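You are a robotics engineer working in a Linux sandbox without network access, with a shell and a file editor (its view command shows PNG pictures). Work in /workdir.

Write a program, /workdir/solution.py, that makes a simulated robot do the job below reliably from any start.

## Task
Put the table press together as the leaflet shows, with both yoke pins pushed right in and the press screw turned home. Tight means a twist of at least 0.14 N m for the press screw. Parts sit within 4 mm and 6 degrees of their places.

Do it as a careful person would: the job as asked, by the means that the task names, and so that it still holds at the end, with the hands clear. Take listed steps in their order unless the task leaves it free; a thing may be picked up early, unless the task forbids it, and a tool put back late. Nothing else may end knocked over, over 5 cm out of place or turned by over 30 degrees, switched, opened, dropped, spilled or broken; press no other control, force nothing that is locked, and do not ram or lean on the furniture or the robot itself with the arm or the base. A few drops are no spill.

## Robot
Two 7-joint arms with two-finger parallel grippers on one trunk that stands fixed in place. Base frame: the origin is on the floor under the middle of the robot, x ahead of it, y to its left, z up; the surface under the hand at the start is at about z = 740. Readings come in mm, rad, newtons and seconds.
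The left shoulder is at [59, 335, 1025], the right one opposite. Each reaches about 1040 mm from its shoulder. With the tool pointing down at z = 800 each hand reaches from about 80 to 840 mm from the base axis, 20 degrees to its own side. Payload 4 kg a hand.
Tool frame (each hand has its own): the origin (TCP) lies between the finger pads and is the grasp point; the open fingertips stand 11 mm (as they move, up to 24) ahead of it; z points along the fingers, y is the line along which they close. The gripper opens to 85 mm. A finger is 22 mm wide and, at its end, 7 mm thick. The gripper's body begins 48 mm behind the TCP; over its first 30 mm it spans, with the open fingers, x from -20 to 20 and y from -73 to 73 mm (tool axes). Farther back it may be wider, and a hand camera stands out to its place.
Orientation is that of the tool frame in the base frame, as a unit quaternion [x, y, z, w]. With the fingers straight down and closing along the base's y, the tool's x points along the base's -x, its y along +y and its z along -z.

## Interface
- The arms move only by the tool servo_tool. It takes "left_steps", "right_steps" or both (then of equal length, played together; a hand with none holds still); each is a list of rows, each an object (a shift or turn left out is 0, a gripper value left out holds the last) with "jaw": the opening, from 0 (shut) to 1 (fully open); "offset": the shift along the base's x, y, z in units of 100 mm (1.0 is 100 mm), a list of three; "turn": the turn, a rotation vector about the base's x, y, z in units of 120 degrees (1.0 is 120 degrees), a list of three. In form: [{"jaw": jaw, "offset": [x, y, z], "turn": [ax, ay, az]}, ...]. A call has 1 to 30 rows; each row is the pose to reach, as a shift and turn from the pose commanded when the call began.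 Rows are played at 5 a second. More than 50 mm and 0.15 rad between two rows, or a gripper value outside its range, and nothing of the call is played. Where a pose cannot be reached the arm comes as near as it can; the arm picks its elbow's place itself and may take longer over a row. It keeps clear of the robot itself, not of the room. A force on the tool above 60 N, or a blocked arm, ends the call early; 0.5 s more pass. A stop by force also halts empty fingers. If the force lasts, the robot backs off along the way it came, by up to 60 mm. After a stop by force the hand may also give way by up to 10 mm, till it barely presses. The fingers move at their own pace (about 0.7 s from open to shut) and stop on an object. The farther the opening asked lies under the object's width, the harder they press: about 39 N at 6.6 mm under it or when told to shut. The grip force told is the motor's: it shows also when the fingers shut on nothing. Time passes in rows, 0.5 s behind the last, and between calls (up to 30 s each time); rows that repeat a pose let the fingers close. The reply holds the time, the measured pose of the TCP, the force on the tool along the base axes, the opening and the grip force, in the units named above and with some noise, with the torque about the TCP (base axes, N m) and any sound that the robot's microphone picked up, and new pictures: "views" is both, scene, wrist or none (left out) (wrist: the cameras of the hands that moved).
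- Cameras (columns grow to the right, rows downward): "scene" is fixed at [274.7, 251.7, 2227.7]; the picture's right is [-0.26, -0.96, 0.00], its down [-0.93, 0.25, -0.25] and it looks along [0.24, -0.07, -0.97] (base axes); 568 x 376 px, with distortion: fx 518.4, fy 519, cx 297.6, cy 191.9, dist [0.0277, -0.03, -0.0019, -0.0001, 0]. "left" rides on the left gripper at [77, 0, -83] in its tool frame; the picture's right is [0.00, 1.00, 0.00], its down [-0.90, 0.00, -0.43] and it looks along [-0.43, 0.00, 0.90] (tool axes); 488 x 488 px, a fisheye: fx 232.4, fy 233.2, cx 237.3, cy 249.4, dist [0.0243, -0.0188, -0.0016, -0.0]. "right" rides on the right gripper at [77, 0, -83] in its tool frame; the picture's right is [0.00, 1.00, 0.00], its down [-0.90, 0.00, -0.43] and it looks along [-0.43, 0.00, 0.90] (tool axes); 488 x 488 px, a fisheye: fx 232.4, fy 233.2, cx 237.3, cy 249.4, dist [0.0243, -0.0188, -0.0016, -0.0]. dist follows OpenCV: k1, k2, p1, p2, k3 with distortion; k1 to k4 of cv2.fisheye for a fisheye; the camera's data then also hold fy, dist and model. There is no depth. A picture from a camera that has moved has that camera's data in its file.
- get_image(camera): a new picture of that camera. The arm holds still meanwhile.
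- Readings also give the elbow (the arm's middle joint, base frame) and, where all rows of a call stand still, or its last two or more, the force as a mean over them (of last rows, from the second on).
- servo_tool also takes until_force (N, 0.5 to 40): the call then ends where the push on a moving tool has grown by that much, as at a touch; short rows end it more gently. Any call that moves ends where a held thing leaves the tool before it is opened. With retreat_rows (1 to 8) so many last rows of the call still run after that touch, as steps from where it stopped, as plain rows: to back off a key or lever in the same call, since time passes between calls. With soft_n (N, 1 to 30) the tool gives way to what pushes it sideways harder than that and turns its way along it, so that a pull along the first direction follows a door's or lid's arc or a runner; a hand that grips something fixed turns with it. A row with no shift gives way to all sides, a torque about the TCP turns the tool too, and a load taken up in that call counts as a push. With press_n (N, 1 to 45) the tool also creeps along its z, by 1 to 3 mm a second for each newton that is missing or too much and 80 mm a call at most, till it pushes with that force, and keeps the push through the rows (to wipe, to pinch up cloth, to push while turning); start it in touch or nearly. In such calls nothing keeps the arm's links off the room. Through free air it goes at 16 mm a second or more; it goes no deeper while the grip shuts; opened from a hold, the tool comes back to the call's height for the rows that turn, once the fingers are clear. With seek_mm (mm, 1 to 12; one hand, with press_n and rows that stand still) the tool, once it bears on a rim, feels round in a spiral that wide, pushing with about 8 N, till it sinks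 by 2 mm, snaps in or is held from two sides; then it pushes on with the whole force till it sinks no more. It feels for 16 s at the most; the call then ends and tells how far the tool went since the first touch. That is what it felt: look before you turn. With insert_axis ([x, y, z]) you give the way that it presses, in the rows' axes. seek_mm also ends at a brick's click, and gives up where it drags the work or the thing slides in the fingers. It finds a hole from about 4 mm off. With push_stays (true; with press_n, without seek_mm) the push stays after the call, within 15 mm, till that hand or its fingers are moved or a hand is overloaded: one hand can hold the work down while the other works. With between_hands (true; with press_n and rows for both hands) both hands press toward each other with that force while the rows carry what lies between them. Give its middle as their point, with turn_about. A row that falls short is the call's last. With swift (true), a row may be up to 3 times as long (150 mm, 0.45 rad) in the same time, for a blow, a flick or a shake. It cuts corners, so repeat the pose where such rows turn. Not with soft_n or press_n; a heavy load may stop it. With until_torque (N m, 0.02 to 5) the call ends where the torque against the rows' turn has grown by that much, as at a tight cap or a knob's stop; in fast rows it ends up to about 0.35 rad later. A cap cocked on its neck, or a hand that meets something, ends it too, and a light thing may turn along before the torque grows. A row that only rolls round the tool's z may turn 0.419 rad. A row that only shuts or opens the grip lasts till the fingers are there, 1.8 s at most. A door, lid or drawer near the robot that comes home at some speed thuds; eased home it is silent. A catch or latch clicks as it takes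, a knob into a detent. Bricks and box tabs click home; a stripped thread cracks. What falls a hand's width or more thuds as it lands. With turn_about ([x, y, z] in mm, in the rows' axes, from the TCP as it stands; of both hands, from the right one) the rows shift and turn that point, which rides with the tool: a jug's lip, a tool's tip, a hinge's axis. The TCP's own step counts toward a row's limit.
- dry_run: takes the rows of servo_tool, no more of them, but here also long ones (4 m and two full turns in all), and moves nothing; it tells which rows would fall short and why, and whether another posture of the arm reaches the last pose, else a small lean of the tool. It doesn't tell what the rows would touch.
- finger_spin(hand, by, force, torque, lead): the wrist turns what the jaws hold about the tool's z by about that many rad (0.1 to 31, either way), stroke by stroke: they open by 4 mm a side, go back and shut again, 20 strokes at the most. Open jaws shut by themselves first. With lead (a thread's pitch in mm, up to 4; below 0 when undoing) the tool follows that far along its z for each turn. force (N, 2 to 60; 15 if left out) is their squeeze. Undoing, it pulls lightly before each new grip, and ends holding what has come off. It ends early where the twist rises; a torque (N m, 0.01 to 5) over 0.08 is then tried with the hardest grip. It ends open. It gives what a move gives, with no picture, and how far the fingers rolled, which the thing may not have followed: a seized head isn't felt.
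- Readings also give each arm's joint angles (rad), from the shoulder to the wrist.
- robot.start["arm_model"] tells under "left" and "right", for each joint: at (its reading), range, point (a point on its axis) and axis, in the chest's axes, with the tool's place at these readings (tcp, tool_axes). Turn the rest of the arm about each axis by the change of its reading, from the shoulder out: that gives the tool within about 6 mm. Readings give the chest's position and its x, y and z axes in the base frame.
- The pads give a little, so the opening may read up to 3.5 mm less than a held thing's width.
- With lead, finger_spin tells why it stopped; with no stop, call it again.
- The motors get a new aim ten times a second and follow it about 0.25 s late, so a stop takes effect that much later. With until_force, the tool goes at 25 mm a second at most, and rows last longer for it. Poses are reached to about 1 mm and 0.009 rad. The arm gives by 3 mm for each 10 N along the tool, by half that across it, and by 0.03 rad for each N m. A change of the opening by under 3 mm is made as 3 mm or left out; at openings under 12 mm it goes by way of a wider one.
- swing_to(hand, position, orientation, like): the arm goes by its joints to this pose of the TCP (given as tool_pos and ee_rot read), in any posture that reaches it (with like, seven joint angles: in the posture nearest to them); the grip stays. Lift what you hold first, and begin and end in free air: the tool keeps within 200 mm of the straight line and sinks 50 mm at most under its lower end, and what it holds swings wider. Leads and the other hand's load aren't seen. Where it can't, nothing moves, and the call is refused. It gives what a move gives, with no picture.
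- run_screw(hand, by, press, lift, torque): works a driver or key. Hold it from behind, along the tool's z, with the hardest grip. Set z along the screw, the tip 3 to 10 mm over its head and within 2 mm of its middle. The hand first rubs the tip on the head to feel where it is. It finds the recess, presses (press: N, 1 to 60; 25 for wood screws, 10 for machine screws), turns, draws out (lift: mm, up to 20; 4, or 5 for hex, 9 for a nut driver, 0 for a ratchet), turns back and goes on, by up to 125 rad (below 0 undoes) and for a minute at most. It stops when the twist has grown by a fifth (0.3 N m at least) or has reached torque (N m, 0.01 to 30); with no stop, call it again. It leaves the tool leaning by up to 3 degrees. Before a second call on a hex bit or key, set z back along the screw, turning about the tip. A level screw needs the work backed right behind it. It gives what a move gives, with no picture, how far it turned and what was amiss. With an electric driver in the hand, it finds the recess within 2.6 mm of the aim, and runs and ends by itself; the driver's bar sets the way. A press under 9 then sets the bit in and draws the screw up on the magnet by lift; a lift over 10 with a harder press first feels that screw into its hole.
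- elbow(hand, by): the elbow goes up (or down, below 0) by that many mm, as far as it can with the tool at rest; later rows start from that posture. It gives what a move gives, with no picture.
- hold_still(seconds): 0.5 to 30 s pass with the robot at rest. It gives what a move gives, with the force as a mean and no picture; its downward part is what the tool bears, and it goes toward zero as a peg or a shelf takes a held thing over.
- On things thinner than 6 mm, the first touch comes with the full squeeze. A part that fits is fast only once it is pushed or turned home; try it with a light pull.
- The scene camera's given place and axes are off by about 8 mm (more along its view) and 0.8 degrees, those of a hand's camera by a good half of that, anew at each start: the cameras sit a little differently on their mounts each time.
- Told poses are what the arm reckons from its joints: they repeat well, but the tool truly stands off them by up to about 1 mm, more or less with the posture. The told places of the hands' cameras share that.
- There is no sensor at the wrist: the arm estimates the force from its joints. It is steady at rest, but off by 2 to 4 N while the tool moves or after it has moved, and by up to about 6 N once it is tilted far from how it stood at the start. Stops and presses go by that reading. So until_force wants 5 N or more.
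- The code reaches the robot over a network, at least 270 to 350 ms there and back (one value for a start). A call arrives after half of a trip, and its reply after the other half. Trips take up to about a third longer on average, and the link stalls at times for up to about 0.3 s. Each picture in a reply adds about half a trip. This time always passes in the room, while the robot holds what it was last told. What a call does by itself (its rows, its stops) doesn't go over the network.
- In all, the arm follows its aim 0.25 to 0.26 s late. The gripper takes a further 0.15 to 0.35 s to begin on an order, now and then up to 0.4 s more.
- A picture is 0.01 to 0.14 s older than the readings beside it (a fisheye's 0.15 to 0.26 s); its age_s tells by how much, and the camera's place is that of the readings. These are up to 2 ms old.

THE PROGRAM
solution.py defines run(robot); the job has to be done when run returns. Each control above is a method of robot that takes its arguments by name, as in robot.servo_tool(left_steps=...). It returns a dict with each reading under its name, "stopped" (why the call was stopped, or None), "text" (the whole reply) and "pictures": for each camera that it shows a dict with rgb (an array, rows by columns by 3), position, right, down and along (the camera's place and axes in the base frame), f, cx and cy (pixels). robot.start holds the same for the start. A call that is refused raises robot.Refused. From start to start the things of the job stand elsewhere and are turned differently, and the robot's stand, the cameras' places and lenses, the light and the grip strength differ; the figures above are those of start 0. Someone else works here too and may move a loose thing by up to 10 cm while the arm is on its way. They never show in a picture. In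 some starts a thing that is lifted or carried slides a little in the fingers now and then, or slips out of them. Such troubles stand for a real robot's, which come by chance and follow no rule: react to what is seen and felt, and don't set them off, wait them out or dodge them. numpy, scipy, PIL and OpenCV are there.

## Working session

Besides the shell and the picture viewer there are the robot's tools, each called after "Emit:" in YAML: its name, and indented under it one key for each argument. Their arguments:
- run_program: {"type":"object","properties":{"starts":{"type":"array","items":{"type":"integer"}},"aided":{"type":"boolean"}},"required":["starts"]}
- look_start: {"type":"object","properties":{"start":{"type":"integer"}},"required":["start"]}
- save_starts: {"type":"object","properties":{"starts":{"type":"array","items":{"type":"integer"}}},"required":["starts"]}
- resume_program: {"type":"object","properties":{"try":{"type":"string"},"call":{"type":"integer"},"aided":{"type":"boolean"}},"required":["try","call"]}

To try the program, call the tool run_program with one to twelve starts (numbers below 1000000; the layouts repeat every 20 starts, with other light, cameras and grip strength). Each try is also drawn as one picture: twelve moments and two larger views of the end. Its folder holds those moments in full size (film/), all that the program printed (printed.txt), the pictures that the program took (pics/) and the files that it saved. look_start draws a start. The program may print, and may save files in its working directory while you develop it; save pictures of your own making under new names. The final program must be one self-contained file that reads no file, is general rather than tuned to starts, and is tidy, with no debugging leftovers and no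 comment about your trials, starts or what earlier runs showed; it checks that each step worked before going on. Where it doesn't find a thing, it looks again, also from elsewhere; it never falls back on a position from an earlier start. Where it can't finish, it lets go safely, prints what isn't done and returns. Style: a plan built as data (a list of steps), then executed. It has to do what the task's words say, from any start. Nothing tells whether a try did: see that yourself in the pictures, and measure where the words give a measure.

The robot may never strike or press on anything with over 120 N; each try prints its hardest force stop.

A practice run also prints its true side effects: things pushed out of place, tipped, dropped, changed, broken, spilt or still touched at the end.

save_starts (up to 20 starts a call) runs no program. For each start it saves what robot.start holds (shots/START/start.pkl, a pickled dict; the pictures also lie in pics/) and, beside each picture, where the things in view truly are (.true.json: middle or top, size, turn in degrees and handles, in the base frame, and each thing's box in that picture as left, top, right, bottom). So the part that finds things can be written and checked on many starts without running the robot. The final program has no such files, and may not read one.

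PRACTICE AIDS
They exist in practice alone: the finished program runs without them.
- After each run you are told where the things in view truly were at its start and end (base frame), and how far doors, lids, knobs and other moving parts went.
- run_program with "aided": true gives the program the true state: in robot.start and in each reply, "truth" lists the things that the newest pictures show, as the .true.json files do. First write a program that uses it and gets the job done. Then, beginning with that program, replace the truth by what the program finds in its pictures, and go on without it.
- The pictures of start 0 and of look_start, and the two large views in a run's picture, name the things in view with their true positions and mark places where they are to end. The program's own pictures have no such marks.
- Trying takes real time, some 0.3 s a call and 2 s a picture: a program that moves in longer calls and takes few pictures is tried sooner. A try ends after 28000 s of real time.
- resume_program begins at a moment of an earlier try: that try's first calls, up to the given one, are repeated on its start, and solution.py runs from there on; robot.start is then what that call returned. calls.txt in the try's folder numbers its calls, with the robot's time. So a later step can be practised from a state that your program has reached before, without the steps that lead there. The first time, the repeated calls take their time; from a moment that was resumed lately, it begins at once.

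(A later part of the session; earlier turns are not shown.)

View /workdir/v/a.png

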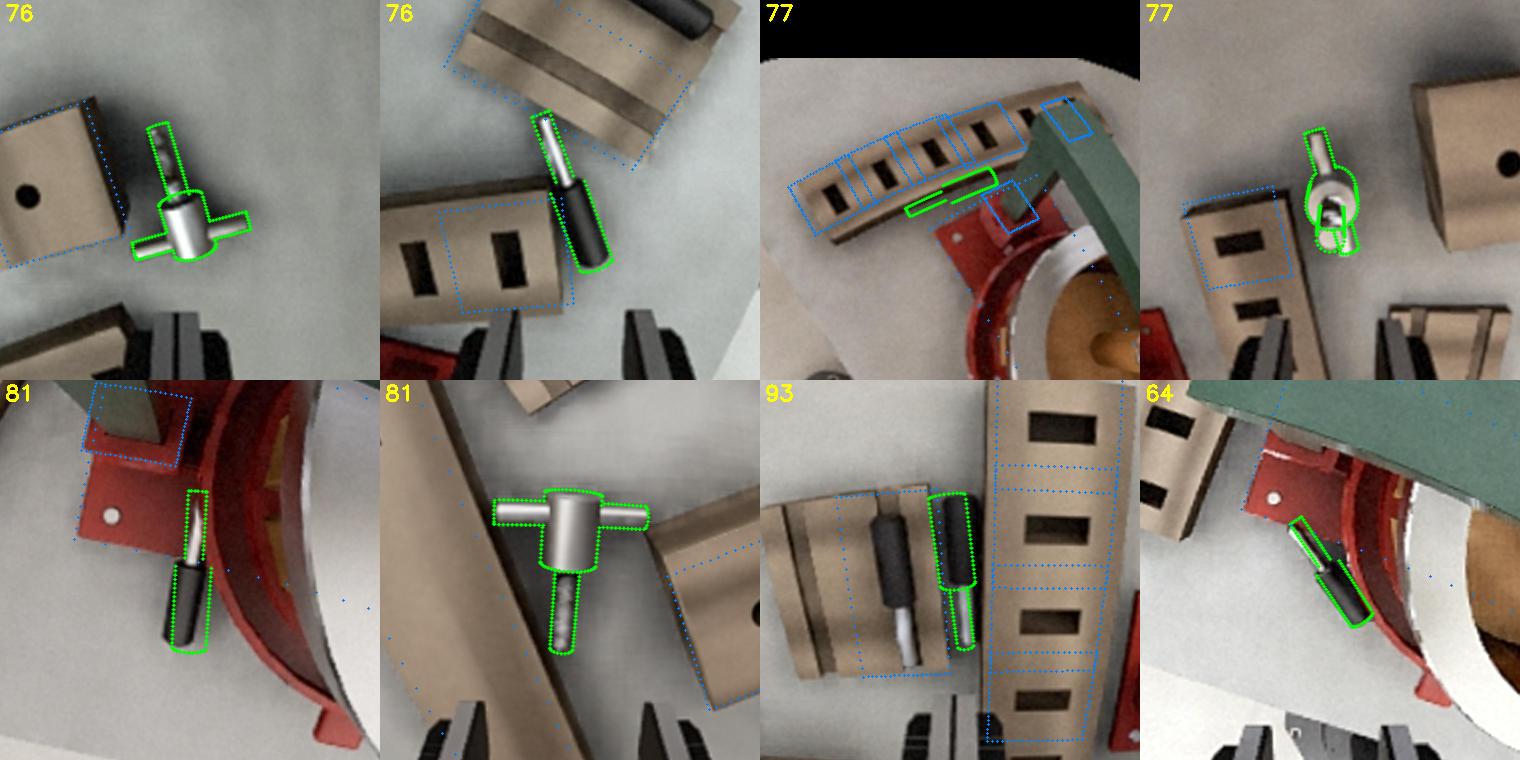

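```bash
cd /workdir && wc -l src/* && ls dev && cat dev/build.sh
```

```text
   119 src/10_geometry.py
    67 src/20_chain.py
    97 src/25_solids.py
   383 src/30_vision.py
   236 src/40_hand.py
    90 src/50_base.py
   441 src/60_parts.py
    95 src/65_stray.py
   205 src/70_bench.py
   183 src/75_jobs.py
   214 src/80_fit.py
    90 src/85_screw.py
    86 src/90_plan.py
  2306 total
build.sh
core.py
devtools.py
ed.py
embed.py
explib.py
fit0.py
fit1.py
geo.py
inject.py
kin.py
ld.py
m_hoop.py
m_pin.py
m_screw.py
m_self.py
m_stave.py
m_survey.py
m_yoke.py
mont.py
mount17.pkl
mount2.pkl
off.py
sumr.py
t_core.py
t_drop.py
t_held.py
t_plan.py
t_state.py
t_stray.py
#!/bin/bash
# build.sh [extra dev file | final]
cd /workdir; cat src/[0-9]*.py dev/devtools.py > dev/core.py
if [ "$1" = final ]; then cat src/[0-9]*.py | grep -v '# DEV$' > solution.py; else cat dev/core.py $1 > solution.py; fi
python3 -m py_compile solution.py
```

```bash
cd /workdir && cat src/10_geometry.py src/20_chain.py src/25_solids.py
```

```text
"""Puts the table press together: staves, hoop, plate, yoke, pins and screw.

Lengths are in mm and angles in degrees unless a name says otherwise.
A pose is a 4 x 4 matrix in the robot's base frame.
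"""
import functools
import itertools
from dataclasses import dataclass, field, replace
from typing import Callable

import cv2
import numpy as np
from scipy.ndimage import map_coordinates
from scipy.optimize import least_squares, linear_sum_assignment
from scipy.spatial.transform import Rotation


class Failed(Exception):
    """A step did not work."""


class Slipped(Failed):
    """The part has left the fingers."""


# ---------------------------------------------------------------- geometry

X, Y, Z = np.eye(3)
HERE = np.eye(4)


def unit(v):
    v = np.asarray(v, float)
    return v / (np.linalg.norm(v, axis=-1, keepdims=True) + 1e-12)


def length(v):
    return float(np.linalg.norm(v))


def wrap(angle, period=360.0):
    return (angle + period / 2) % period - period / 2


def rotation(rotvec):
    return cv2.Rodrigues(np.asarray(rotvec, float))[0]


def rotvec(matrix):
    return Rotation.from_matrix(matrix).as_rotvec()


def pose(position=(0, 0, 0), axes=None):
    result = np.eye(4)
    result[:3, 3] = position
    if axes is not None:
        result[:3, :3] = axes
    return result


def shift(x=0.0, y=0.0, z=0.0):
    return pose((x, y, z))


def turn(axis, angle):
    return pose(axes=rotation(np.radians(angle) * np.asarray(axis, float)))


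def flat(x, y, z, yaw=0.0):
    """An upright pose."""
    return shift(x, y, z) @ turn(Z, yaw)


def frame(position, x_hint, z_axis):
    """The pose with this z axis, and with its x axis as near the hint as can be."""
    z_axis = unit(z_axis)
    y_axis = unit(np.cross(z_axis, x_hint))
    return pose(position, np.column_stack([np.cross(y_axis, z_axis), y_axis, z_axis]))


def inverse(p):
    return pose(-p[:3, 3] @ p[:3, :3], p[:3, :3].T)


def apply(p, points):
    return np.asarray(points, float) @ p[:3, :3].T + p[:3, 3]


def nudged(p, step):
    """The pose shifted by step[:3] and turned by step[3:], both in its own axes."""
    return p @ pose(step[:3], rotation(np.radians(step[3:])))


def gap(a, b):
    """Distance and angle between two poses."""
    return length(a[:3, 3] - b[:3, 3]), np.degrees(length(rotvec(a[:3, :3].T @ b[:3, :3])))


def heading(v):
    return float(np.degrees(np.arctan2(v[1], v[0])))


def angle_between(a, b):
    return float(np.degrees(np.arccos(np.clip(unit(a) @ unit(b), -1, 1))))


FINGERS_DOWN = turn(Y, 180)


def tool_pose(position, yaw=0.0, lean=(0.0, 0.0)):
    """Fingers down, camera looking toward yaw, then the fingertips leant toward lean (x, y)."""
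    return shift(*position) @ turn(np.array([lean[1], -lean[0], 0.0]), 1) @ turn(Z, yaw) @ FINGERS_DOWN


def yaw_and_lean(p):
    """The inverse of tool_pose."""
    lean = unit(p[:2, 2]) * angle_between(p[:3, 2], -Z)
    upright = turn(np.array([lean[1], -lean[0], 0.0]), -1) @ p
    return heading(-upright[:3, 0]), lean


# ---------------------------------------------------------------- the arms

WRIST_BEHIND_TCP = 309.5
EASY_REACH = (300.0, 712.0)
OTHER_ARM = 230.0               # how far the wrist keeps from the other shoulder


class Chain:
    """One arm's kinematics, to foresee which moves it can make."""

    def __init__(self, start, name):
        model = start["arm_model"][name]
        chest = pose(start["chest position"], np.array(start["chest axes"]).T)
        self.zero = np.array(model["at"])
        self.low, self.high = np.array(model["range"]).T
        self.points = apply(chest, model["point"])
        self.axes = unit(np.array(model["axis"]) @ chest[:3, :3].T)
        self.tool = chest @ frame(model["tcp"], model["tool_axes"][0], model["tool_axes"][2])
        self.shoulder = np.array([*self.points[0][:2], self.points[1][2]])

    def forward(self, joints):
        """The tool's pose, and each joint's point and axis."""
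        axes, origin = np.eye(3), np.zeros(3)
        points, directions = np.empty((7, 3)), np.empty((7, 3))
        for i in range(7):
            points[i] = axes @ self.points[i] + origin
            directions[i] = axes @ self.axes[i]
            axes = axes @ rotation(self.axes[i] * (joints[i] - self.zero[i]))
            origin = points[i] - axes @ self.points[i]
        return pose(origin, axes) @ self.tool, points, directions

    def follow(self, joints, poses):
        """The joint angles along a row of near poses; None if the arm cannot follow."""
        joints, track = np.array(joints, float), []
        for goal in poses:
            for _ in range(8):
                tool, points, axes = self.forward(joints)
                error = np.r_[(goal[:3, 3] - tool[:3, 3]) / 300, rotvec(goal[:3, :3] @ tool[:3, :3].T)]
                if length(error) < 0.004:
                    break
                jacobian = np.vstack([np.cross(axes, tool[:3, 3] - points).T / 300, axes.T])
                joints = joints + jacobian.T @ np.linalg.solve(jacobian @ jacobian.T + 1e-3 * np.eye(6), error)
            else:
                return None
            track.append(joints)
        return np.array(track)

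    def room(self, joints):
        """How far, in rad, the joints stay from their ends."""
        return float(np.minimum(joints - self.low, self.high - joints).min())

    def strain(self, tool):
        """By how many mm a pose lies outside the arm's easy reach."""
        wrist = tool[:3, 3] - WRIST_BEHIND_TCP * tool[:3, 2]
        distance = length(wrist - self.shoulder)
        return max(0.0, distance - EASY_REACH[1], EASY_REACH[0] - distance,
                   OTHER_ARM - length((wrist - self.shoulder * (1, -1, 1))[:2]))

    def swivel(self, joints):
        """The elbow's angle from straight up, about the line from shoulder to wrist."""
        points = self.forward(joints)[1]
        line = unit(points[5] - self.shoulder)
        up = unit(Z - line * line[2])
        elbow = points[3] - self.shoulder
        return float(np.degrees(np.arctan2(np.cross(up, elbow) @ line, up @ elbow)))


# ---------------------------------------------------------------- keeping clear of things

TABLE = 740.0


@dataclass
class Solid:
    """A box, or a cylinder about its z axis."""
    pose: np.ndarray
    half: tuple
    round: bool = False

    def distance(self, points):
        local = np.abs(apply(inverse(self.pose), points))
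        beyond = local - self.half
        if self.round:
            beyond = np.column_stack([np.hypot(local[:, 0], local[:, 1]) - self.half[0], beyond[:, 2]])
        return np.linalg.norm(beyond.clip(0), axis=1) + np.minimum(beyond.max(1), 0)

    def entry(self, eye, points):
        """At what share of the way from the eye to each point the solid begins; infinite where it is missed."""
        way = (points - eye) @ self.pose[:3, :3]
        eye, way = apply(inverse(self.pose), eye), np.where(np.abs(way) < 1e-9, 1e-9, way)
        middle, half = -eye / way, self.half / np.abs(way)
        if self.round:
            square = (way[:, :2] ** 2).sum(1, keepdims=True)
            middle[:, :2] = -way[:, :2] @ eye[:2, None] / square
            half[:, :2] = np.sqrt((middle[:, :1] ** 2 - (eye[:2] @ eye[:2] - self.half[0] ** 2) / square).clip(0))
        enter, leave = (middle - half).max(1), (middle + half).min(1)
        return np.where((enter < leave) & (leave > 0), enter, np.inf)

    def bounds(self):
        reach = np.abs(self.pose[:3, :3]) @ self.half
        return np.array([self.pose[:3, 3] - reach, self.pose[:3, 3] + reach])

    def moved(self, p):
        return Solid(p @ self.pose, self.half, self.round)

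    def grown(self, margin):
        return Solid(self.pose, tuple(np.add(self.half, margin)), self.round)

    def points(self):
        """Points on its edges."""
        if self.round:
            ring = self.half[0] * np.array([(np.cos(a), np.sin(a)) for a in np.radians(np.arange(0, 360, 20))])
        else:
            corners = np.array([(1, 1), (1, -1), (-1, -1), (-1, 1), (1, 1)]) * self.half[:2]
            ring = np.vstack([np.linspace(a, b, int(length(b - a) / 15) + 1, endpoint=False)
                              for a, b in zip(corners, corners[1:])])
        heights = np.linspace(-self.half[2], self.half[2], int(self.half[2] / 8) + 2)
        return apply(self.pose, [(*xy, z) for xy in ring for z in heights])


def box(part, half_x, half_y, low, high):
    return Solid(part @ shift(z=(low + high) / 2), (half_x, half_y, (high - low) / 2))


def cylinder(part, radius, low, high):
    return Solid(part @ shift(z=(low + high) / 2), (radius, radius, (high - low) / 2), True)


def fingertip(opening):
    """How far the fingertips stand ahead of the TCP."""
    return 24.5 - 57.0 * (1 - np.sqrt(1 - ((opening / 2 - 5) / 57.0) ** 2))


@functools.cache
def hand_points(opening):
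    """Points on the outside of the gripper, its camera and the wrist, in the tool frame."""
    half, tip = opening / 2, fingertip(opening)
    profile = np.array([(19, 0, -48), (19, 14, -52), (19, half + 3, tip - 46), (11, half, tip - 38), (11, half, tip),
                        (11, half + 8, tip), (11, half + 8, tip - 34), (14, half + 14, tip - 42),
                        (14, half + 32, tip - 44), (14, 65 + opening / 8, -68 - 0.3 * opening), (19, 44, -100)])
    line = np.vstack([np.linspace(a, b, int(length(b - a) / 5) + 2) for a, b in zip(profile, profile[1:])])
    points = [line * (x, y, 1) for x in (-1, -0.5, 0, 0.5, 1) for y in (-1, 1)]
    points += [[(40 * np.cos(a), 40 * np.sin(a), z)] for a in np.arange(0, 6.28, 0.3) for z in range(-330, -100, 12)]
    for low, high in (((62, -17, -122), (104, 17, -86)), ((38, -48, -173), (80, 48, -149)), ((-58, -17, -126), (-35, 17, -86))):
        points.append(list(itertools.product(*(np.linspace(a, b, int((b - a) / 10) + 2) for a, b in zip(low, high)))))
    return np.vstack(points)


def clearance(points, solids, enough=30.0):
    """The least distance of some points from these solids, as far as it is under enough."""
    least = enough
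    if solids:
        lows, highs = np.array([solid.bounds for solid in solids]).transpose(1, 0, 2) + [[[-enough]], [[enough]]]
        points = points[points[:, 2] < highs[:, 2].max()]
        near = (highs > points.min(0, initial=np.inf)).all(1) & (lows < points.max(0, initial=-np.inf)).all(1)
        for k in np.flatnonzero(near):
            least = solids[k].distance(points[((points > lows[k]) & (points < highs[k])).all(1)]).min(initial=least)
    return float(least)


TABLE_TOP = box(flat(600, 100, TABLE), 2000, 2000, -200, 0)
```

```bash
cd /workdir && cat src/30_vision.py
```

```text
# ---------------------------------------------------------------- pictures

def finger_boxes(opening):
    """The gripper as boxes (low corner, high corner) in the tool frame."""
    half, tip = opening / 2, fingertip(opening)
    side = [((-11, half, tip - 38), (11, half + 7.5, tip)),
            ((-9, half, tip - 38), (9, half + 14, tip - 14)),
            ((-19, half + 1, -85), (19, half + 34, tip - 37)),
            ((-19, max(7, half - 12), -85), (19, 63 + opening / 8, tip - 50))]
    mirrored = [((lo[0], -hi[1], lo[2]), (hi[0], -lo[1], hi[2])) for lo, hi in side]
    return np.array(side + mirrored + [((-20, -44, -150), (20, 44, -46))], float)


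def rays_hit_boxes(eye, points, boxes):
    """For each point, whether a box stands between it and the eye."""
    way = (points - eye)[:, None, :]
    way = np.where(np.abs(way) < 1e-9, 1e-9, way)
    a, b = (boxes[:, 0] - eye) / way, (boxes[:, 1] - eye) / way
    enter, leave = np.minimum(a, b).max(-1), np.maximum(a, b).min(-1)
    return ((enter < leave) & (enter < 1) & (leave > 0)).any(-1)


def unhidden(eye, outline, solids):
    """The points of an outline that none of these solids hides from the eye."""
    for solid in solids:
        outline = outline[solid.entry(eye, outline[:, :3]) >= 1]
    return outline


class View:
    """A picture of a hand camera, with the pose of the tool that carried it."""

    def __init__(self, picture, tool, opening, mount):
        self.rgb = np.asarray(picture["rgb"], np.float32)
        self.smooth = cv2.GaussianBlur(self.rgb, (0, 0), 0.8)
        self.tool, self.opening, self.mount = tool, opening, mount
        self.told = inverse(tool) @ frame(picture["position"], picture["right"], picture["along"])
        self.focal = np.array([picture["f"], picture.get("fy", picture["f"])])
        self.centre = np.array([picture["cx"], picture["cy"]])
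        self.bend = np.asarray(picture["dist"], float)
        self.middle = (np.array(self.rgb.shape[1::-1]) - 1) / 2

    def camera(self, offset=None):
        """The camera's pose, with its mount's offset (mm and degrees) put right."""
        return self.tool @ nudged(self.told, self.mount.offset if offset is None else offset)

    @property
    def eye(self):
        return self.camera()[:3, 3]

    def pixels(self, local):
        """Where points given in the camera's own axes appear."""
        radius = np.hypot(local[..., 0], local[..., 1]) + 1e-9
        angle = np.arctan2(radius, local[..., 2])
        bent = angle * np.polyval([*self.bend[3::-1], 1.0], angle * angle)
        return local[..., :2] * (bent / radius)[..., None] * self.focal + self.centre

    def project(self, points):
        return self.pixels(apply(inverse(self.camera()), points))

    def shows(self, points, margin=1.5):
        """Which points lie in the picture and not behind the gripper."""
        points = np.asarray(points, float)
        row, to_tool = points.reshape(-1, 3), inverse(self.tool)
        boxes = finger_boxes(self.opening) + margin * np.array([[-1], [1]])
        hidden = rays_hit_boxes(apply(to_tool, self.eye), apply(to_tool, row), boxes)
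        uv = self.project(row)
        inside = (np.abs(uv - self.middle) < self.middle - 4).all(-1)
        inside &= np.linalg.norm((uv - self.centre) / self.focal, axis=-1) < 1.07
        return (inside & ~hidden).reshape(points.shape[:-1])

    def sight(self, solids, lookalikes):
        """For each pixel, how far the camera sees up to these solids; zero on the gripper and on lookalikes."""
        height, width = self.rgb.shape[:2]
        bent = (np.mgrid[0:width:2, 0:height:2].T.reshape(-1, 2) + 0.5 - self.centre) / self.focal
        angles = np.linspace(0, 1.6, 200)
        angle = np.interp(np.linalg.norm(bent, axis=1), angles * np.polyval([*self.bend[3::-1], 1.0], angles ** 2), angles)
        far = apply(self.camera(), 1000 * np.column_stack([unit(bent) * np.sin(angle)[:, None], np.cos(angle)]))
        share, eye = self.shows(far, margin=3).astype(float), self.eye
        for solid in solids:
            share = np.minimum(share, solid.entry(eye, far))
        for solid in lookalikes:
            share[solid.entry(eye, far) < 1] = 0
        return 1000 * share.reshape(height // 2, width // 2).repeat(2, 0).repeat(2, 1).astype(np.float32)

    def colours(self, uv):
        """The white-balanced colours at these pixels."""
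        row = uv.reshape(-1, 2)
        planes = [map_coordinates(self.rgb[..., c], row.T[::-1], order=3, mode="nearest", prefilter=False)
                  for c in range(3)]
        return np.stack(planes, -1).reshape(*uv.shape[:-1], 3) * self.mount.balance

    def chart(self, grid):
        """The picture laid onto a grid of points, and where it really shows them."""
        uv = self.project(grid).astype(np.float32)
        coarse = self.shows(grid[::3, ::3], margin=3).astype(np.float32)
        seen = cv2.resize(coarse, grid.shape[1::-1]) > 0.99
        return cv2.remap(self.smooth, uv[..., 0], uv[..., 1], cv2.INTER_LINEAR) * self.mount.balance, seen


@dataclass
class Mount:
    """What is learnt about a hand camera during the job."""
    offset: np.ndarray = field(default_factory=lambda: np.zeros(6))
    balance: np.ndarray = field(default_factory=lambda: np.ones(3, np.float32))


def level_grid(xs, ys, z, step):
    """Points on a level plane; columns follow x and rows follow y."""
    x, y = np.meshgrid(np.arange(xs[0], xs[1], step), np.arange(ys[0], ys[1], step))
    return np.stack([x, y, np.full(x.shape, float(z))], -1)


def grid_around(centre, radius, z, step):
    return level_grid((centre[0] - radius, centre[0] + radius), (centre[1] - radius, centre[1] + radius), z, step)


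def evidence(views, tint, grid, rises=(0.0,)):
    """How much of a tint all pictures show on a grid and at these heights above it."""
    total, count = 0.0, 0.0
    for view, rise in itertools.product(views, rises):
        rgb, seen = view.chart(grid + rise * Z)
        total, count = total + tint(rgb) * seen, count + seen
    return total / (count + 0.3 * len(rises))


def stencil_axes(radius, step, yaw):
    """Along and across coordinates of a square stencil that is turned by yaw."""
    n = int(radius / step)
    y, x = np.mgrid[-n:n + 1, -n:n + 1] * step
    c, s = np.cos(np.radians(yaw)), np.sin(np.radians(yaw))
    return x * c + y * s, y * c - x * s


def contrast_stencil(inside, outside):
    """Mean of the inside less mean of the outside."""
    return inside / inside.sum() - outside / outside.sum()


def filtered(image, stencil):
    return cv2.filter2D(image.astype(np.float32), -1, stencil.astype(np.float32), borderType=cv2.BORDER_CONSTANT)


def peaks(layers, grid, count=1, apart=30.0):
    """Score, point and key of the best places in score maps, which come as pairs of key and map."""
    best, which, keys = np.full(grid.shape[:2], -np.inf), np.zeros(grid.shape[:2], int), []
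    for key, scores in layers:
        which[scores > best] = len(keys)
        best = np.maximum(best, scores)
        keys.append(key)
    found = []
    for _ in range(count):
        at = np.unravel_index(best.argmax(), best.shape)
        found.append((float(best[at]), grid[at], keys[which[at]]))
        best[np.linalg.norm(grid - grid[at], axis=-1) < apart] = -np.inf
    return found


def best_match(image, grid, stencils):
    """Score, point and key of the stencil that suits the image best."""
    return peaks(((key, filtered(image, stencil)) for key, stencil in stencils), grid)[0]


def ramp(value, low, high):
    return np.clip((value - low) / (high - low), 0, 1)


def redness(rgb):
    r, g, b = rgb[..., 0], rgb[..., 1], rgb[..., 2]
    return ramp((r - g) / (r + g + 12), 0.14, 0.22) * ramp((g - b) / (r - g + 1).clip(1), 0.45, 0.25)


def lightness(rgb):
    return np.log((rgb.mean(-1) + 10) / 160)


def greyness(rgb):
    return ramp(np.ptp(rgb, axis=-1) / (rgb.max(-1) + 30), 0.2, 0.1)


def blackness(rgb):
    return ramp(rgb.mean(-1), 125, 65) * ramp((rgb[..., 0] - rgb[..., 2]) / (rgb[..., 0] + 20), 0.18, 0.08)


def woodiness(rgb):
    return ramp((rgb[..., 0] - rgb[..., 2]) / (rgb.max(-1) + 30), 0.04, 0.15)


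def grain(rgb):
    """A chart's edges as complex numbers: their strength, and twice the direction across them."""
    light = lightness(rgb).astype(np.float32)
    slope = (cv2.Sobel(light, -1, 1, 0) + 1j * cv2.Sobel(light, -1, 0, 1)) / 8
    return ramp(np.abs(slope), 0.012, 0.07) * np.exp(2j * np.angle(slope))


def bright_red(rgb):
    return rgb[..., 0] / 100


def edginess(rgb):
    return cv2.GaussianBlur(np.abs(grain(rgb)), (0, 0), 0.8)


def glint(rgb):
    """Grey with much light and dark close together, as on chrome."""
    light = lightness(rgb).astype(np.float32)
    near = np.ones((7, 7), np.uint8)
    return ramp(cv2.dilate(light, near) - cv2.erode(light, near), 0.15, 0.7) * greyness(rgb)


def oakness(rgb):
    r, g, b = rgb[..., 0], rgb[..., 1], rgb[..., 2]
    return ramp((g - b) / (g + b + 14), 0.13, 0.24) * ramp((r - g) / (r + g + 12), 0.5, 0.38) * ramp(r - g, 0, 8)


def greenness(rgb):
    r, g, b = rgb[..., 0], rgb[..., 1], rgb[..., 2]
    return ramp((g - r) / (g + r + 24), 0.02, 0.07) * ramp((g - b) / (g + b + 24), -0.02, 0.01)


# ---------------------------------------------------------------- fitting outlines to pictures
# An outline is an array with a row for each edge point: the point, the edge's direction,
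# and the direction in which the part's own colour lies.

def straight_edge(a, b, inward, spacing=4.0, trim=2.0):
    a, b = np.asarray(a, float), np.asarray(b, float)
    span = length(b - a)
    count = max(1, int((span - 2 * trim) / spacing) + 1)
    along = np.linspace(trim, span - trim, count) if count > 1 else np.array([span / 2])
    direction = (b - a) / span
    return np.hstack([a + along[:, None] * direction, np.tile([*direction, *inward], (count, 1))])


def round_edge(radius, z, angles, inward=-1.0):
    c, s = np.cos(np.radians(angles)), np.sin(np.radians(angles))
    zero = np.zeros_like(c)
    return np.column_stack([radius * c, radius * s, zero + z, -s, c, zero, inward * c, inward * s, zero])


def rectangle_edges(half_x, half_y, z, inward=-1.0, spacing=4.0):
    return np.vstack([straight_edge((s * half_x, -half_y, z), (s * half_x, half_y, z), inward * s * X, spacing)
                      for s in (1, -1)] +
                     [straight_edge((-half_x, s * half_y, z), (half_x, s * half_y, z), inward * s * Y, spacing)
                      for s in (1, -1)])


def moved(p, outline):
    return np.hstack([apply(p, outline[:, :3]), outline[:, 3:6] @ p[:3, :3].T, outline[:, 6:] @ p[:3, :3].T])


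def box_outline(eye, low, high, spacing=(4.0, 4.0, 4.0), rounding=0.0):
    """The edges of a box that stand against the background."""
    corners, edges = np.array([low, high], float), []
    facing = [[eye[k] < low[k], eye[k] > high[k]] for k in range(3)]
    for along in range(3):
        j, k = (along + 1) % 3, (along + 2) % 3
        for side_j, side_k in itertools.product((0, 1), repeat=2):
            if facing[j][side_j] != facing[k][side_k]:
                a, inward, direction = np.zeros(3), np.zeros(3), np.eye(3)[along]
                a[j], a[k] = corners[side_j, j], corners[side_k, k]
                inward[j], inward[k] = 1 - 2 * side_j, 1 - 2 * side_k
                normal = unit(np.cross(direction, eye - a))
                normal *= np.sign(normal @ inward)
                a += rounding * (inward - normal)
                edges.append(straight_edge(a + low[along] * direction, a + high[along] * direction, normal,
                                           spacing[along], 2.0 + rounding / 2))
    return np.vstack(edges)


def cylinder_outline(eye, radius, low, high, ends=(True, True), spacing=3.0):
    """The edges of a cylinder about the z axis that stand against the background."""
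    toward = heading(eye)
    half = np.degrees(np.arccos(min(1.0, radius / max(length(eye[:2]), 1e-6))))
    edges = [np.zeros((0, 9))]
    if half > 5:
        for side in (toward - half, toward + half):
            out = turn(Z, side)[:3, 0]
            edges.append(straight_edge(radius * out + low * Z, radius * out + high * Z, -out, spacing))
    angles = np.arange(0, 360, min(30.0, np.degrees(spacing / radius)))
    near = np.abs(wrap(angles - toward)) < half
    for wanted, z, sign in ((ends[0], low, -1), (ends[1], high, 1)):
        if wanted:
            rim = round_edge(radius, z, angles[~near if (eye[2] - z) * sign > 0 else near])
            rim[:, 8] = -sign
            edges.append(rim)
    return np.vstack(edges)


@dataclass
class Marks:
    """Where a picture shows the points of an outline."""
    points: np.ndarray
    uv: np.ndarray
    normals: np.ndarray
    crispness: np.ndarray
    expected: int

    def misses(self, view, to_camera):
        return ((view.pixels(apply(to_camera, self.points)) - self.uv) * self.normals).sum(-1)


def find_edges(view, part, outline, reach, tint, camera=None):
    """Looks up to reach pixels to both sides of each outline point for the real edge."""
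    outline = outline[view.shows(apply(part, outline[:, :3]))]
    to_camera = inverse(view.camera() if camera is None else camera) @ part
    uv, ahead, inside = (view.pixels(apply(to_camera, outline[:, :3] + 0.1 * step))
                         for step in (0.0, outline[:, 3:6], outline[:, 6:]))
    along = unit(ahead - uv)
    normals = along[:, ::-1] * [-1, 1]
    normals = normals * np.where(((inside - uv) * normals).sum(-1) < 0, -1, 1)[:, None]
    steps = np.arange(-reach - 2, reach + 2.01, 0.25)
    line = uv[:, None] + steps[:, None] * normals[:, None]
    profile = sum(view.colours(line + k * along[:, None]) for k in (-1, 0, 1)) / 3
    light = (profile.clip(0) / 255) ** 1.6
    slope = np.linalg.norm(light[:, 11:-5] - light[:, 5:-11], axis=-1)
    steps = steps[8:-8]
    score = slope * np.exp(-0.5 * (steps / (1.2 * reach)) ** 2)
    contrast = np.linalg.norm(profile[:, 11:-5] - profile[:, 5:-11], axis=-1)
    usable = contrast > 5
    if tint is not None:
        own = tint(profile)
        change = own[:, 16:] - own[:, :-16]
        score, usable = score * np.clip(change, 0, 0.7), usable & (change > 0.08)
    usable[:, 1:-1] &= (slope[:, 1:-1] >= slope[:, :-2]) & (slope[:, 1:-1] >= slope[:, 2:])
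    usable[:, [0, -1]] = False
    found = usable.any(-1)
    rows = np.flatnonzero(found)
    peak = np.where(usable, score, -1).argmax(-1)[found]
    a, b, c = (slope[rows, peak + k] for k in (-1, 0, 1))
    offset = steps[peak] + 0.25 * (a - c) / (2 * (a - 2 * b + c) - 1e-12)
    return Marks(outline[found, :3], uv[found] + offset[:, None] * normals[found], normals[found],
                 ramp(contrast[rows, peak], 6, 22), len(outline))


def robust_solve(misses, spread, start, scale):
    """Gauss-Newton on pixel misses that heeds outliers little, with a prior of this spread about zero."""
    value, spread = np.array(start, float), np.asarray(spread, float)
    free = np.flatnonzero(spread > 0)
    for _ in range(5):
        now = misses(value)
        slopes = np.column_stack([(misses(value + 0.01 * np.eye(len(value))[k]) - now) / 0.01 for k in free])
        weighted = slopes.T / (1 + (now / scale) ** 2)
        prior = 1 / spread[free] ** 2
        value[free] -= np.linalg.solve(weighted @ slopes + np.diag(prior), weighted @ now + prior * value[free])
    return value


@dataclass
class Fit:
    pose: np.ndarray
    share: float        # of the outline's points in view, those that were found in their place
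    count: int          # how many these are
    crisp: float        # the same share, with faint edges counting less

    @property
    def weight(self):
        return self.count * self.crisp ** 2


def fit_outline(views, model, guess, spread, tint=None, reaches=(4, 2.5, 1.5), carried=False):
    """Fits a part's pose to pictures. model(eye) gives its outline as seen from a point in its own frame.

    spread tells how far the guess may be off along and about the part's axes.
    A carried part's pose is given and returned in the frame of the tool that took the pictures.
    """
    step = np.zeros(6)
    holders = [view.tool if carried else np.eye(4) for view in views]
    cameras = [inverse(view.camera()) @ holder for view, holder in zip(views, holders)]
    for reach in reaches:
        parts = [holder @ nudged(guess, step) for holder in holders]
        marks = [find_edges(view, part, model(apply(inverse(part), view.eye)), reach, tint)
                 for view, part in zip(views, parts)]

        def misses(trial):
            part = nudged(guess, trial)
            return np.concatenate([m.misses(v, c @ part) for m, v, c in zip(marks, views, cameras)])

        step = robust_solve(misses, spread, step, reach / 3.5)
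    hits, expected = np.abs(misses(step)) < 0.8, max(1, sum(m.expected for m in marks))
    crispness = np.concatenate([m.crispness for m in marks])
    return Fit(nudged(guess, step), hits.sum() / expected, int(hits.sum()), hits @ crispness / expected)
```

```bash
cd /workdir && cat src/40_hand.py src/50_base.py
```

```text
# ---------------------------------------------------------------- a hand

FULL_OPENING = 85.0
CAMERA_IN_TOOL = np.array([77.0, 0.0, -83.0])
ROW_TURN = 8.0
MAX_ROWS = 30
TRAVEL_STEP, CARRY_STEP, TRAVEL_MARGIN = 36.0, 22.0, 20.0
SWING_FLOOR = TABLE + 320.0     # over all that stands on the table, with room for a swing to sink


def straight_path(start, goal, step):
    """Poses from start to goal, no more than a row apart."""
    distance, angle = gap(start, goal)
    count = max(1, int(np.ceil(max(distance / step, angle / ROW_TURN))))
    swing = rotvec(goal[:3, :3] @ start[:3, :3].T)
    return [pose(start[:3, 3] + (goal[:3, 3] - start[:3, 3]) * share, rotation(swing * share) @ start[:3, :3])
            for share in np.arange(1, count + 1) / count]


def turning_path(start, goal, windings, step):
    """Like straight_path, but the yaw takes so many extra full turns on the way."""
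    (yaw, lean), (goal_yaw, goal_lean) = yaw_and_lean(start), yaw_and_lean(goal)
    spin = wrap(goal_yaw - yaw) + 360 * windings
    tilt = length(goal_lean - lean)
    angle = np.hypot(spin, tilt) + abs(spin) * 0.1 * (max(length(lean), length(goal_lean)) > 15)
    count = max(1, int(np.ceil(max(gap(start, goal)[0] / step, angle / (ROW_TURN - 0.8)))))
    return [tool_pose(start[:3, 3] + (goal[:3, 3] - start[:3, 3]) * share, yaw + spin * share,
                      lean + (goal_lean - lean) * share) for share in np.arange(1, count + 1) / count]


def raised(p, height):
    return shift(z=max(0.0, height - p[2, 3])) @ p


class Hand:
    """One arm with its gripper and camera."""

    def __init__(self, robot, name):
        self.robot, self.name = robot, name
        self.side = 1 if name == "left" else -1
        self.chain = Chain(robot.start, name)
        self.mount = Mount()
        self.rest = tool_pose((480, self.side * 520, 1150), self.side * 60)
        self.base = None        # the press base, as this arm and its camera reckon
        self.load = None        # what it holds
        self.read(robot.start)

    def read(self, reply):
        def reading(key):
            return np.array(reply[f"{self.name}_{key}"], float)
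        self.pose = pose(reading("tool_pos"), Rotation.from_quat(reading("ee_rot")).as_matrix())
        self.force, self.moment = reading("ft_force"), reading("moment")
        self.opening, self.joints = float(reading("grip_width")), reading("joint angles")
        self.reply = reply
        if self.load and self.opening < self.load.width - 5:
            raise Slipped(f"the {self.load.kind.name} slipped out of the {self.name} hand")
        return reply["stopped"]

    @property
    def at(self):
        return self.pose[:3, 3]

    def call(self, control, **arguments):
        return self.read(getattr(self.robot, control)(hand=self.name, **arguments))

    def play(self, poses, opening=None, **options):
        """Plays poses as rows. Returns why the arm stopped early, or None."""
        while poses:
            count = next((i for i, p in enumerate(poses[:MAX_ROWS]) if gap(self.pose, p)[1] > 170), MAX_ROWS)
            rows = [{"offset": ((p[:3, 3] - self.at) / 100).tolist(),
                     "turn": (rotvec(p[:3, :3] @ self.pose[:3, :3].T) / np.radians(120)).tolist()}
                    for p in poses[:count]]
            if opening is not None:
                rows[0]["jaw"] = float(np.clip(opening / FULL_OPENING, 0, 1))
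            stopped = self.read(self.robot.servo_tool(**{f"{self.name}_steps": rows}, **options))
            reached, poses = poses[:count][-1], poses[count:]
            if stopped:
                return stopped
            if poses:
                if gap(self.pose, reached)[0] > 15 or gap(self.pose, reached)[1] > 6:
                    return "fell short"
                poses = straight_path(self.pose, poses[0], 45) + poses[1:]
        return None

    def move(self, *goals, step=TRAVEL_STEP, opening=None, rest=0, **options):
        """Goes straight through the goals, step mm a row. Returns why the arm stopped early, or None."""
        path, last = [], self.pose
        for goal in goals:
            path += straight_path(last, goal, step)
            last = goal
        stopped = self.play(path + [last] * rest, opening, **options)
        if not stopped and gap(self.pose, last)[0] > 15:
            raise Failed(f"the {self.name} arm cannot follow to {last[:3, 3].round()}")
        return stopped

    def set_opening(self, opening):
        self.play([self.pose] * 2, opening)
        self.play([self.pose])

    def points(self, opening=None):
        """The outside of the hand and its load, in the tool frame."""
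        own = hand_points(round(self.opening if opening is None else opening))
        return np.vstack([own, apply(self.load.held, self.load.kind.points)]) if self.load else own

    def hurdle(self, line, solids, points, step):
        """The line of poses, raised just so far that these points of the tool pass over the solids."""
        floor = min(line[0][2, 3], line[-1][2, 3])
        ceiling = max(solid.bounds[1, 2] for solid in solids) + np.linalg.norm(points, axis=1).max()

        def at_height(p, height):
            return self.eased(shift(z=height - p[2, 3]) @ p)

        def lowest(p):
            heights = np.arange(floor, ceiling, 12.0)[::-1]
            return next((h + 12 for h in heights if clearance(apply(at_height(p, h), points), solids) < TRAVEL_MARGIN), floor)

        needed = np.array([lowest(p) for p in line])
        needed[[0, -1]] = np.maximum(needed[[0, -1]], (line[0][2, 3], line[-1][2, 3]))
        index = np.arange(len(line))
        needed = (needed - 0.8 * step * (np.abs(index - index[:, None]) - 1).clip(0)).max(1)
        needed = np.minimum(np.maximum.accumulate(needed), np.maximum.accumulate(needed[::-1])[::-1])
        corners = [line[0], *(at_height(p, height) for p, height in zip(line, needed)), line[-1]]
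        return [p for a, b in zip(corners, corners[1:]) for p in straight_path(a, b, 1.35 * step)]

    def route(self, start, joints, goal, solids, points, step):
        """A low path clear of these solids that the arm can follow from these joint angles; None if there is none."""
        spin = wrap(yaw_and_lean(goal)[0] - yaw_and_lean(start)[0])
        options = []
        for windings in (0, -1, 1):
            if abs(joints[6] - self.side * 0.85 * np.radians(spin + 360 * windings)) < 4.2:
                path = self.hurdle([start] + turning_path(start, goal, windings, step), solids, points, step)
                track = self.chain.follow(joints, path)
                if track is not None and abs(self.chain.swivel(track[-1])) < 80 and \
                        self.chain.room(track) > min(0.06, self.chain.room(joints) - 0.02):
                    options.append((min(self.chain.room(track[-1]), 0.3) - 0.001 * len(path), windings, path))
        return max(options)[2] if options else None

    def posture(self, goal):
        """Joint angles for a pose, with the elbow up and a little outward; None if out of reach."""
        seed = np.array([-0.2, 0.5, -0.6, 1.5, 0.3, 1.2, 0.0])
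        tool = self.chain.forward(seed)[0]
        tracks = [self.chain.follow(seed, turning_path(tool, goal, windings, 60.0)) for windings in (0, -1, 1)]
        ends = [track[-1] for track in tracks if track is not None]
        joints = min(ends, key=lambda end: abs(end[6]), default=None)
        if joints is None:
            return None
        for _ in range(40):
            error = self.side * self.chain.swivel(joints) + 12 + 9 * joints[6]
            if abs(error) < 3:
                break
            tool, points, axes = self.chain.forward(joints)
            idle = np.linalg.svd(np.vstack([np.cross(axes, tool[:3, 3] - points).T / 300, axes.T]))[2][-1]
            trials = [joints + sign * 0.08 * idle for sign in (1, -1)]
            trial = min(trials, key=lambda q: abs(self.side * self.chain.swivel(q) + 12 + 9 * q[6]))
            track = self.chain.follow(trial, [goal])
            if track is None:
                break
            joints = track[-1]
        return joints if self.chain.room(joints) > 0.05 else None

    def swing(self, goal):
        """Goes to a pose high in free air, into the usual posture."""
        joints = self.posture(goal)
        if joints is None:
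            raise Failed(f"the {self.name} arm cannot reach {goal[:3, 3].round()}")
        self.call("swing_to", position=goal[:3, 3].tolist(), like=joints.tolist(),
                  orientation=Rotation.from_matrix(goal[:3, :3]).as_quat().tolist())

    def unwind(self, goal, points):
        """Swings, high up and near the shoulder, into a posture from which the goal is easy to reach."""
        height = SWING_FLOOR + np.linalg.norm(points[points[:, 2] > -40], axis=1).max()

        def drawn_in(p):
            away = length((p[:3, 3] - self.chain.shoulder)[:2])
            return self.eased(shift(*((480 - away) * self.outward(p[:3, 3]))) @ raised(p, height))

        trace("   SWING", self.name, round(height), where(self.pose), "to", where(goal))  # DEV
        self.move(self.eased(raised(self.pose, height - 60)), drawn_in(self.pose))
        self.swing(drawn_in(goal))

    def travel(self, goal, solids, opening=None):
        """Goes to a pose without touching these solids."""
        points = self.points() if opening is None else np.vstack([self.points(), self.points(opening)])
        step = CARRY_STEP if self.load else TRAVEL_STEP
        for attempt in range(3):
            if gap(self.pose, goal)[0] < 1 and gap(self.pose, goal)[1] < 1 and opening is None:
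                return
            path = self.route(self.pose, self.joints, goal, solids, points, step) if attempt != 1 else None
            if not path:
                self.unwind(goal, points)
                path = self.route(self.pose, self.joints, goal, solids, points, step)
            stopped = self.play(path, opening) if path else "no way"
            distance, angle = gap(self.pose, goal)
            if distance < 5 and angle < 3:
                return
            trace("   SHORT", self.name, round(distance), round(angle), stopped, where(goal), self.joints)  # DEV
            if stopped and "force" in stopped:
                break
        raise Failed(f"the {self.name} hand did not get to {goal[:3, 3].round()}")

    def look(self):
        """A picture of this hand's camera, taken at rest."""
        self.play([self.pose], views="wrist")
        return View(self.reply["pictures"][self.name], self.pose, self.opening, self.mount)

    def outward(self, point):
        """The level direction from the shoulder to a point."""
        return unit((np.asarray(point) - self.chain.shoulder)[:2])

    def eased(self, tool):
        """The pose, leant outward or inward about the TCP as far as the arm's reach needs."""
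        if self.chain.strain(tool) == 0:
            return tool
        way = np.cross([*self.outward(tool[:3, 3]), 0], Z)
        for angle in sorted(range(-40, 70, 2), key=abs):
            leant = pose(tool[:3, 3], turn(way, angle)[:3, :3] @ tool[:3, :3])
            if self.chain.strain(leant) == 0:
                return leant
        return tool

    def awkwardness(self, tool):
        """By how many degrees a pose's yaw comes too near the ends of the last joint."""
        turned = self.side * (yaw_and_lean(tool)[0] - heading(self.outward(tool[:3, 3])))
        return max(0.0, abs(wrap(turned - 165)) - 130)

    def viewpoint(self, target, yaw, distance, lean=(0.0, 0.0), off_axis=15.0):
        """A pose from which the camera sees the target, leaning as far as the arm's reach needs."""
        sight = turn(Y, -off_axis)[:3, 2]
        for extra in sorted(range(-40, 68, 4), key=abs):
            tool = tool_pose((0, 0, 0), yaw, np.asarray(lean) + extra * self.outward(target))
            tool = shift(*(target - apply(tool, CAMERA_IN_TOOL + distance * sight))) @ tool
            if self.chain.strain(tool) == 0:
                break
        return tool


# ---------------------------------------------------------------- the press base

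FLOOR_TOP = TABLE + 66.6        # the slotted floor of the press
SOCKET_TOP = TABLE + 61.6
SOCKET_Y = 116.0
SOCKET_HALF = (12.6, 16.6)
SLOT_RADIUS = 64.0
WORK_AREA = ((220.0, 960.0), (-560.0, 800.0))


def floor_outline():
    """Slots, grooves and socket mouths. The base's frame lies on its floor, x away from the spout."""
    slot = [straight_edge((69.9, -13.4, 0), (69.9, 13.4, 0), X, trim=2.5),
            round_edge(57.8, 0, np.linspace(-10, 10, 5)), round_edge(74.3, 0, np.linspace(-10, 10, 3))]
    for s in (1, -1):
        slot += [straight_edge((58, s * 13.4, 0), (69.9, s * 13.4, 0), s * Y, 3.0, 2.5),
                 straight_edge((12, s * 2.05, 0), (54, s * 2.05, 0), s * Y, 10.0, 5.0)]
    mouth = rectangle_edges(6.6, 10.6, SOCKET_TOP - FLOOR_TOP, inward=1.0, spacing=3.0)
    return np.vstack([moved(turn(Z, 30 * k), np.vstack(slot)) for k in range(12)] +
                     [moved(shift(y=s * SOCKET_Y), mouth) for s in (1, -1)])


FLOOR_OUTLINE = floor_outline()
PAN_RADIUS, PAN_UNDERSIDE, BELOW_FLOOR = 92.0, -38.0, TABLE - FLOOR_TOP
BASE_SOLIDS = [cylinder(HERE, PAN_RADIUS, PAN_UNDERSIDE, -7), cylinder(HERE, 77, PAN_UNDERSIDE, 0),
               cylinder(HERE, 50, BELOW_FLOOR, 0), box(shift(x=-100), 16, 12, PAN_UNDERSIDE - 6, -9),
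               box(HERE, 50, 140, BELOW_FLOOR, BELOW_FLOOR + 9),
               *[box(shift(y=side * SOCKET_Y), *SOCKET_HALF, BELOW_FLOOR, SOCKET_TOP - FLOOR_TOP) for side in (1, -1)]]


def spot_base(views):
    """The rough middle of the round red floor."""
    grid = level_grid(*WORK_AREA, FLOOR_TOP, 3.0)
    along, across = stencil_axes(130, 3.0, 0)
    radius = np.hypot(along, across)
    disc = [(0, contrast_stencil(radius < 78, (radius > 105) & (radius < 130) & (np.abs(across) < 90)))]
    charts = [view.chart(grid) for view in views]
    score, point, _ = max((best_match(redness(rgb) * seen, grid, disc) for rgb, seen in charts), key=lambda m: m[0])
    return point if score > 0.4 else None


def match_floor(view, near):
    """The base's pose in one picture, by the pattern of its slots."""
    grid = grid_around(near, 125, FLOOR_TOP, 1.0)
    rgb, seen = view.chart(grid)
    stencils = []
    for yaw in range(-14, 16, 2):
        along, across = stencil_axes(75, 1.0, yaw)
        radius, angle = np.hypot(along, across), np.radians(wrap(np.degrees(np.arctan2(across, along)), 30))
        slots = (radius > 58) & (radius * np.cos(angle) < 70) & (radius * np.abs(np.sin(angle)) < 13.4)
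        stencils.append((yaw, contrast_stencil((radius > 50) & (radius < 74) & ~slots, slots)))
    _, point, yaw = best_match(np.clip(rgb[..., 0] - rgb[..., 1], 0, None) * seen, grid, stencils)
    return fit_outline([view], lambda eye: FLOOR_OUTLINE, flat(*point, yaw), (9, 9, 9, 2, 2, 3), bright_red,
                       reaches=(5, 3, 2, 1.5))


def calibrate(views, near):
    """Finds the offset of a camera's mount and the base's pose from pictures taken from several sides."""
    fits = [(view, match_floor(view, near)) for view in views]
    fits = [(view, fit) for view, fit in fits if fit.share > 0.6 and fit.count > 150]
    if len(fits) < 3:
        return None
    marks = [(view, find_edges(view, fit.pose, FLOOR_OUTLINE, 1.5, bright_red)) for view, fit in fits]
    guess = flat(*np.mean([fit.pose[:2, 3] for _, fit in fits], 0), FLOOR_TOP, heading(fits[0][1].pose[:3, 0]))

    def base_of(values):
        return nudged(guess, np.array([values[6], values[7], 0, 0, 0, values[8]]))

    def misses(values):
        return np.concatenate([m.misses(view, inverse(view.camera(values[:6])) @ base_of(values))
                               for view, m in marks] + [0.1 * values[:3], values[3:6]])

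    best = least_squares(misses, np.zeros(9), loss="soft_l1", f_scale=0.4)
    if np.median(np.abs(best.fun)) > 0.6:
        return None
    views[0].mount.offset = best.x[:6]
    return base_of(best.x)


def balance_white(views, base):
    """Sets a camera's white balance by the grey table around the base."""
    grid = grid_around(base[:3, 3] + 100 * X, 200, TABLE, 4.0)
    views[0].mount.balance = np.ones(3, np.float32)
    colours = np.vstack([rgb[seen] for rgb, seen in (view.chart(grid) for view in views)])
    colours = colours[(np.ptp(colours, axis=1) < 0.3 * colours.max(1)) & (colours.max(1) < 250) & (colours.min(1) > 40)]
    if len(colours) > 100:
        grey = np.median(colours / colours.mean(1, keepdims=True), 0)
        views[0].mount.balance = (1 / grey).astype(np.float32)
```

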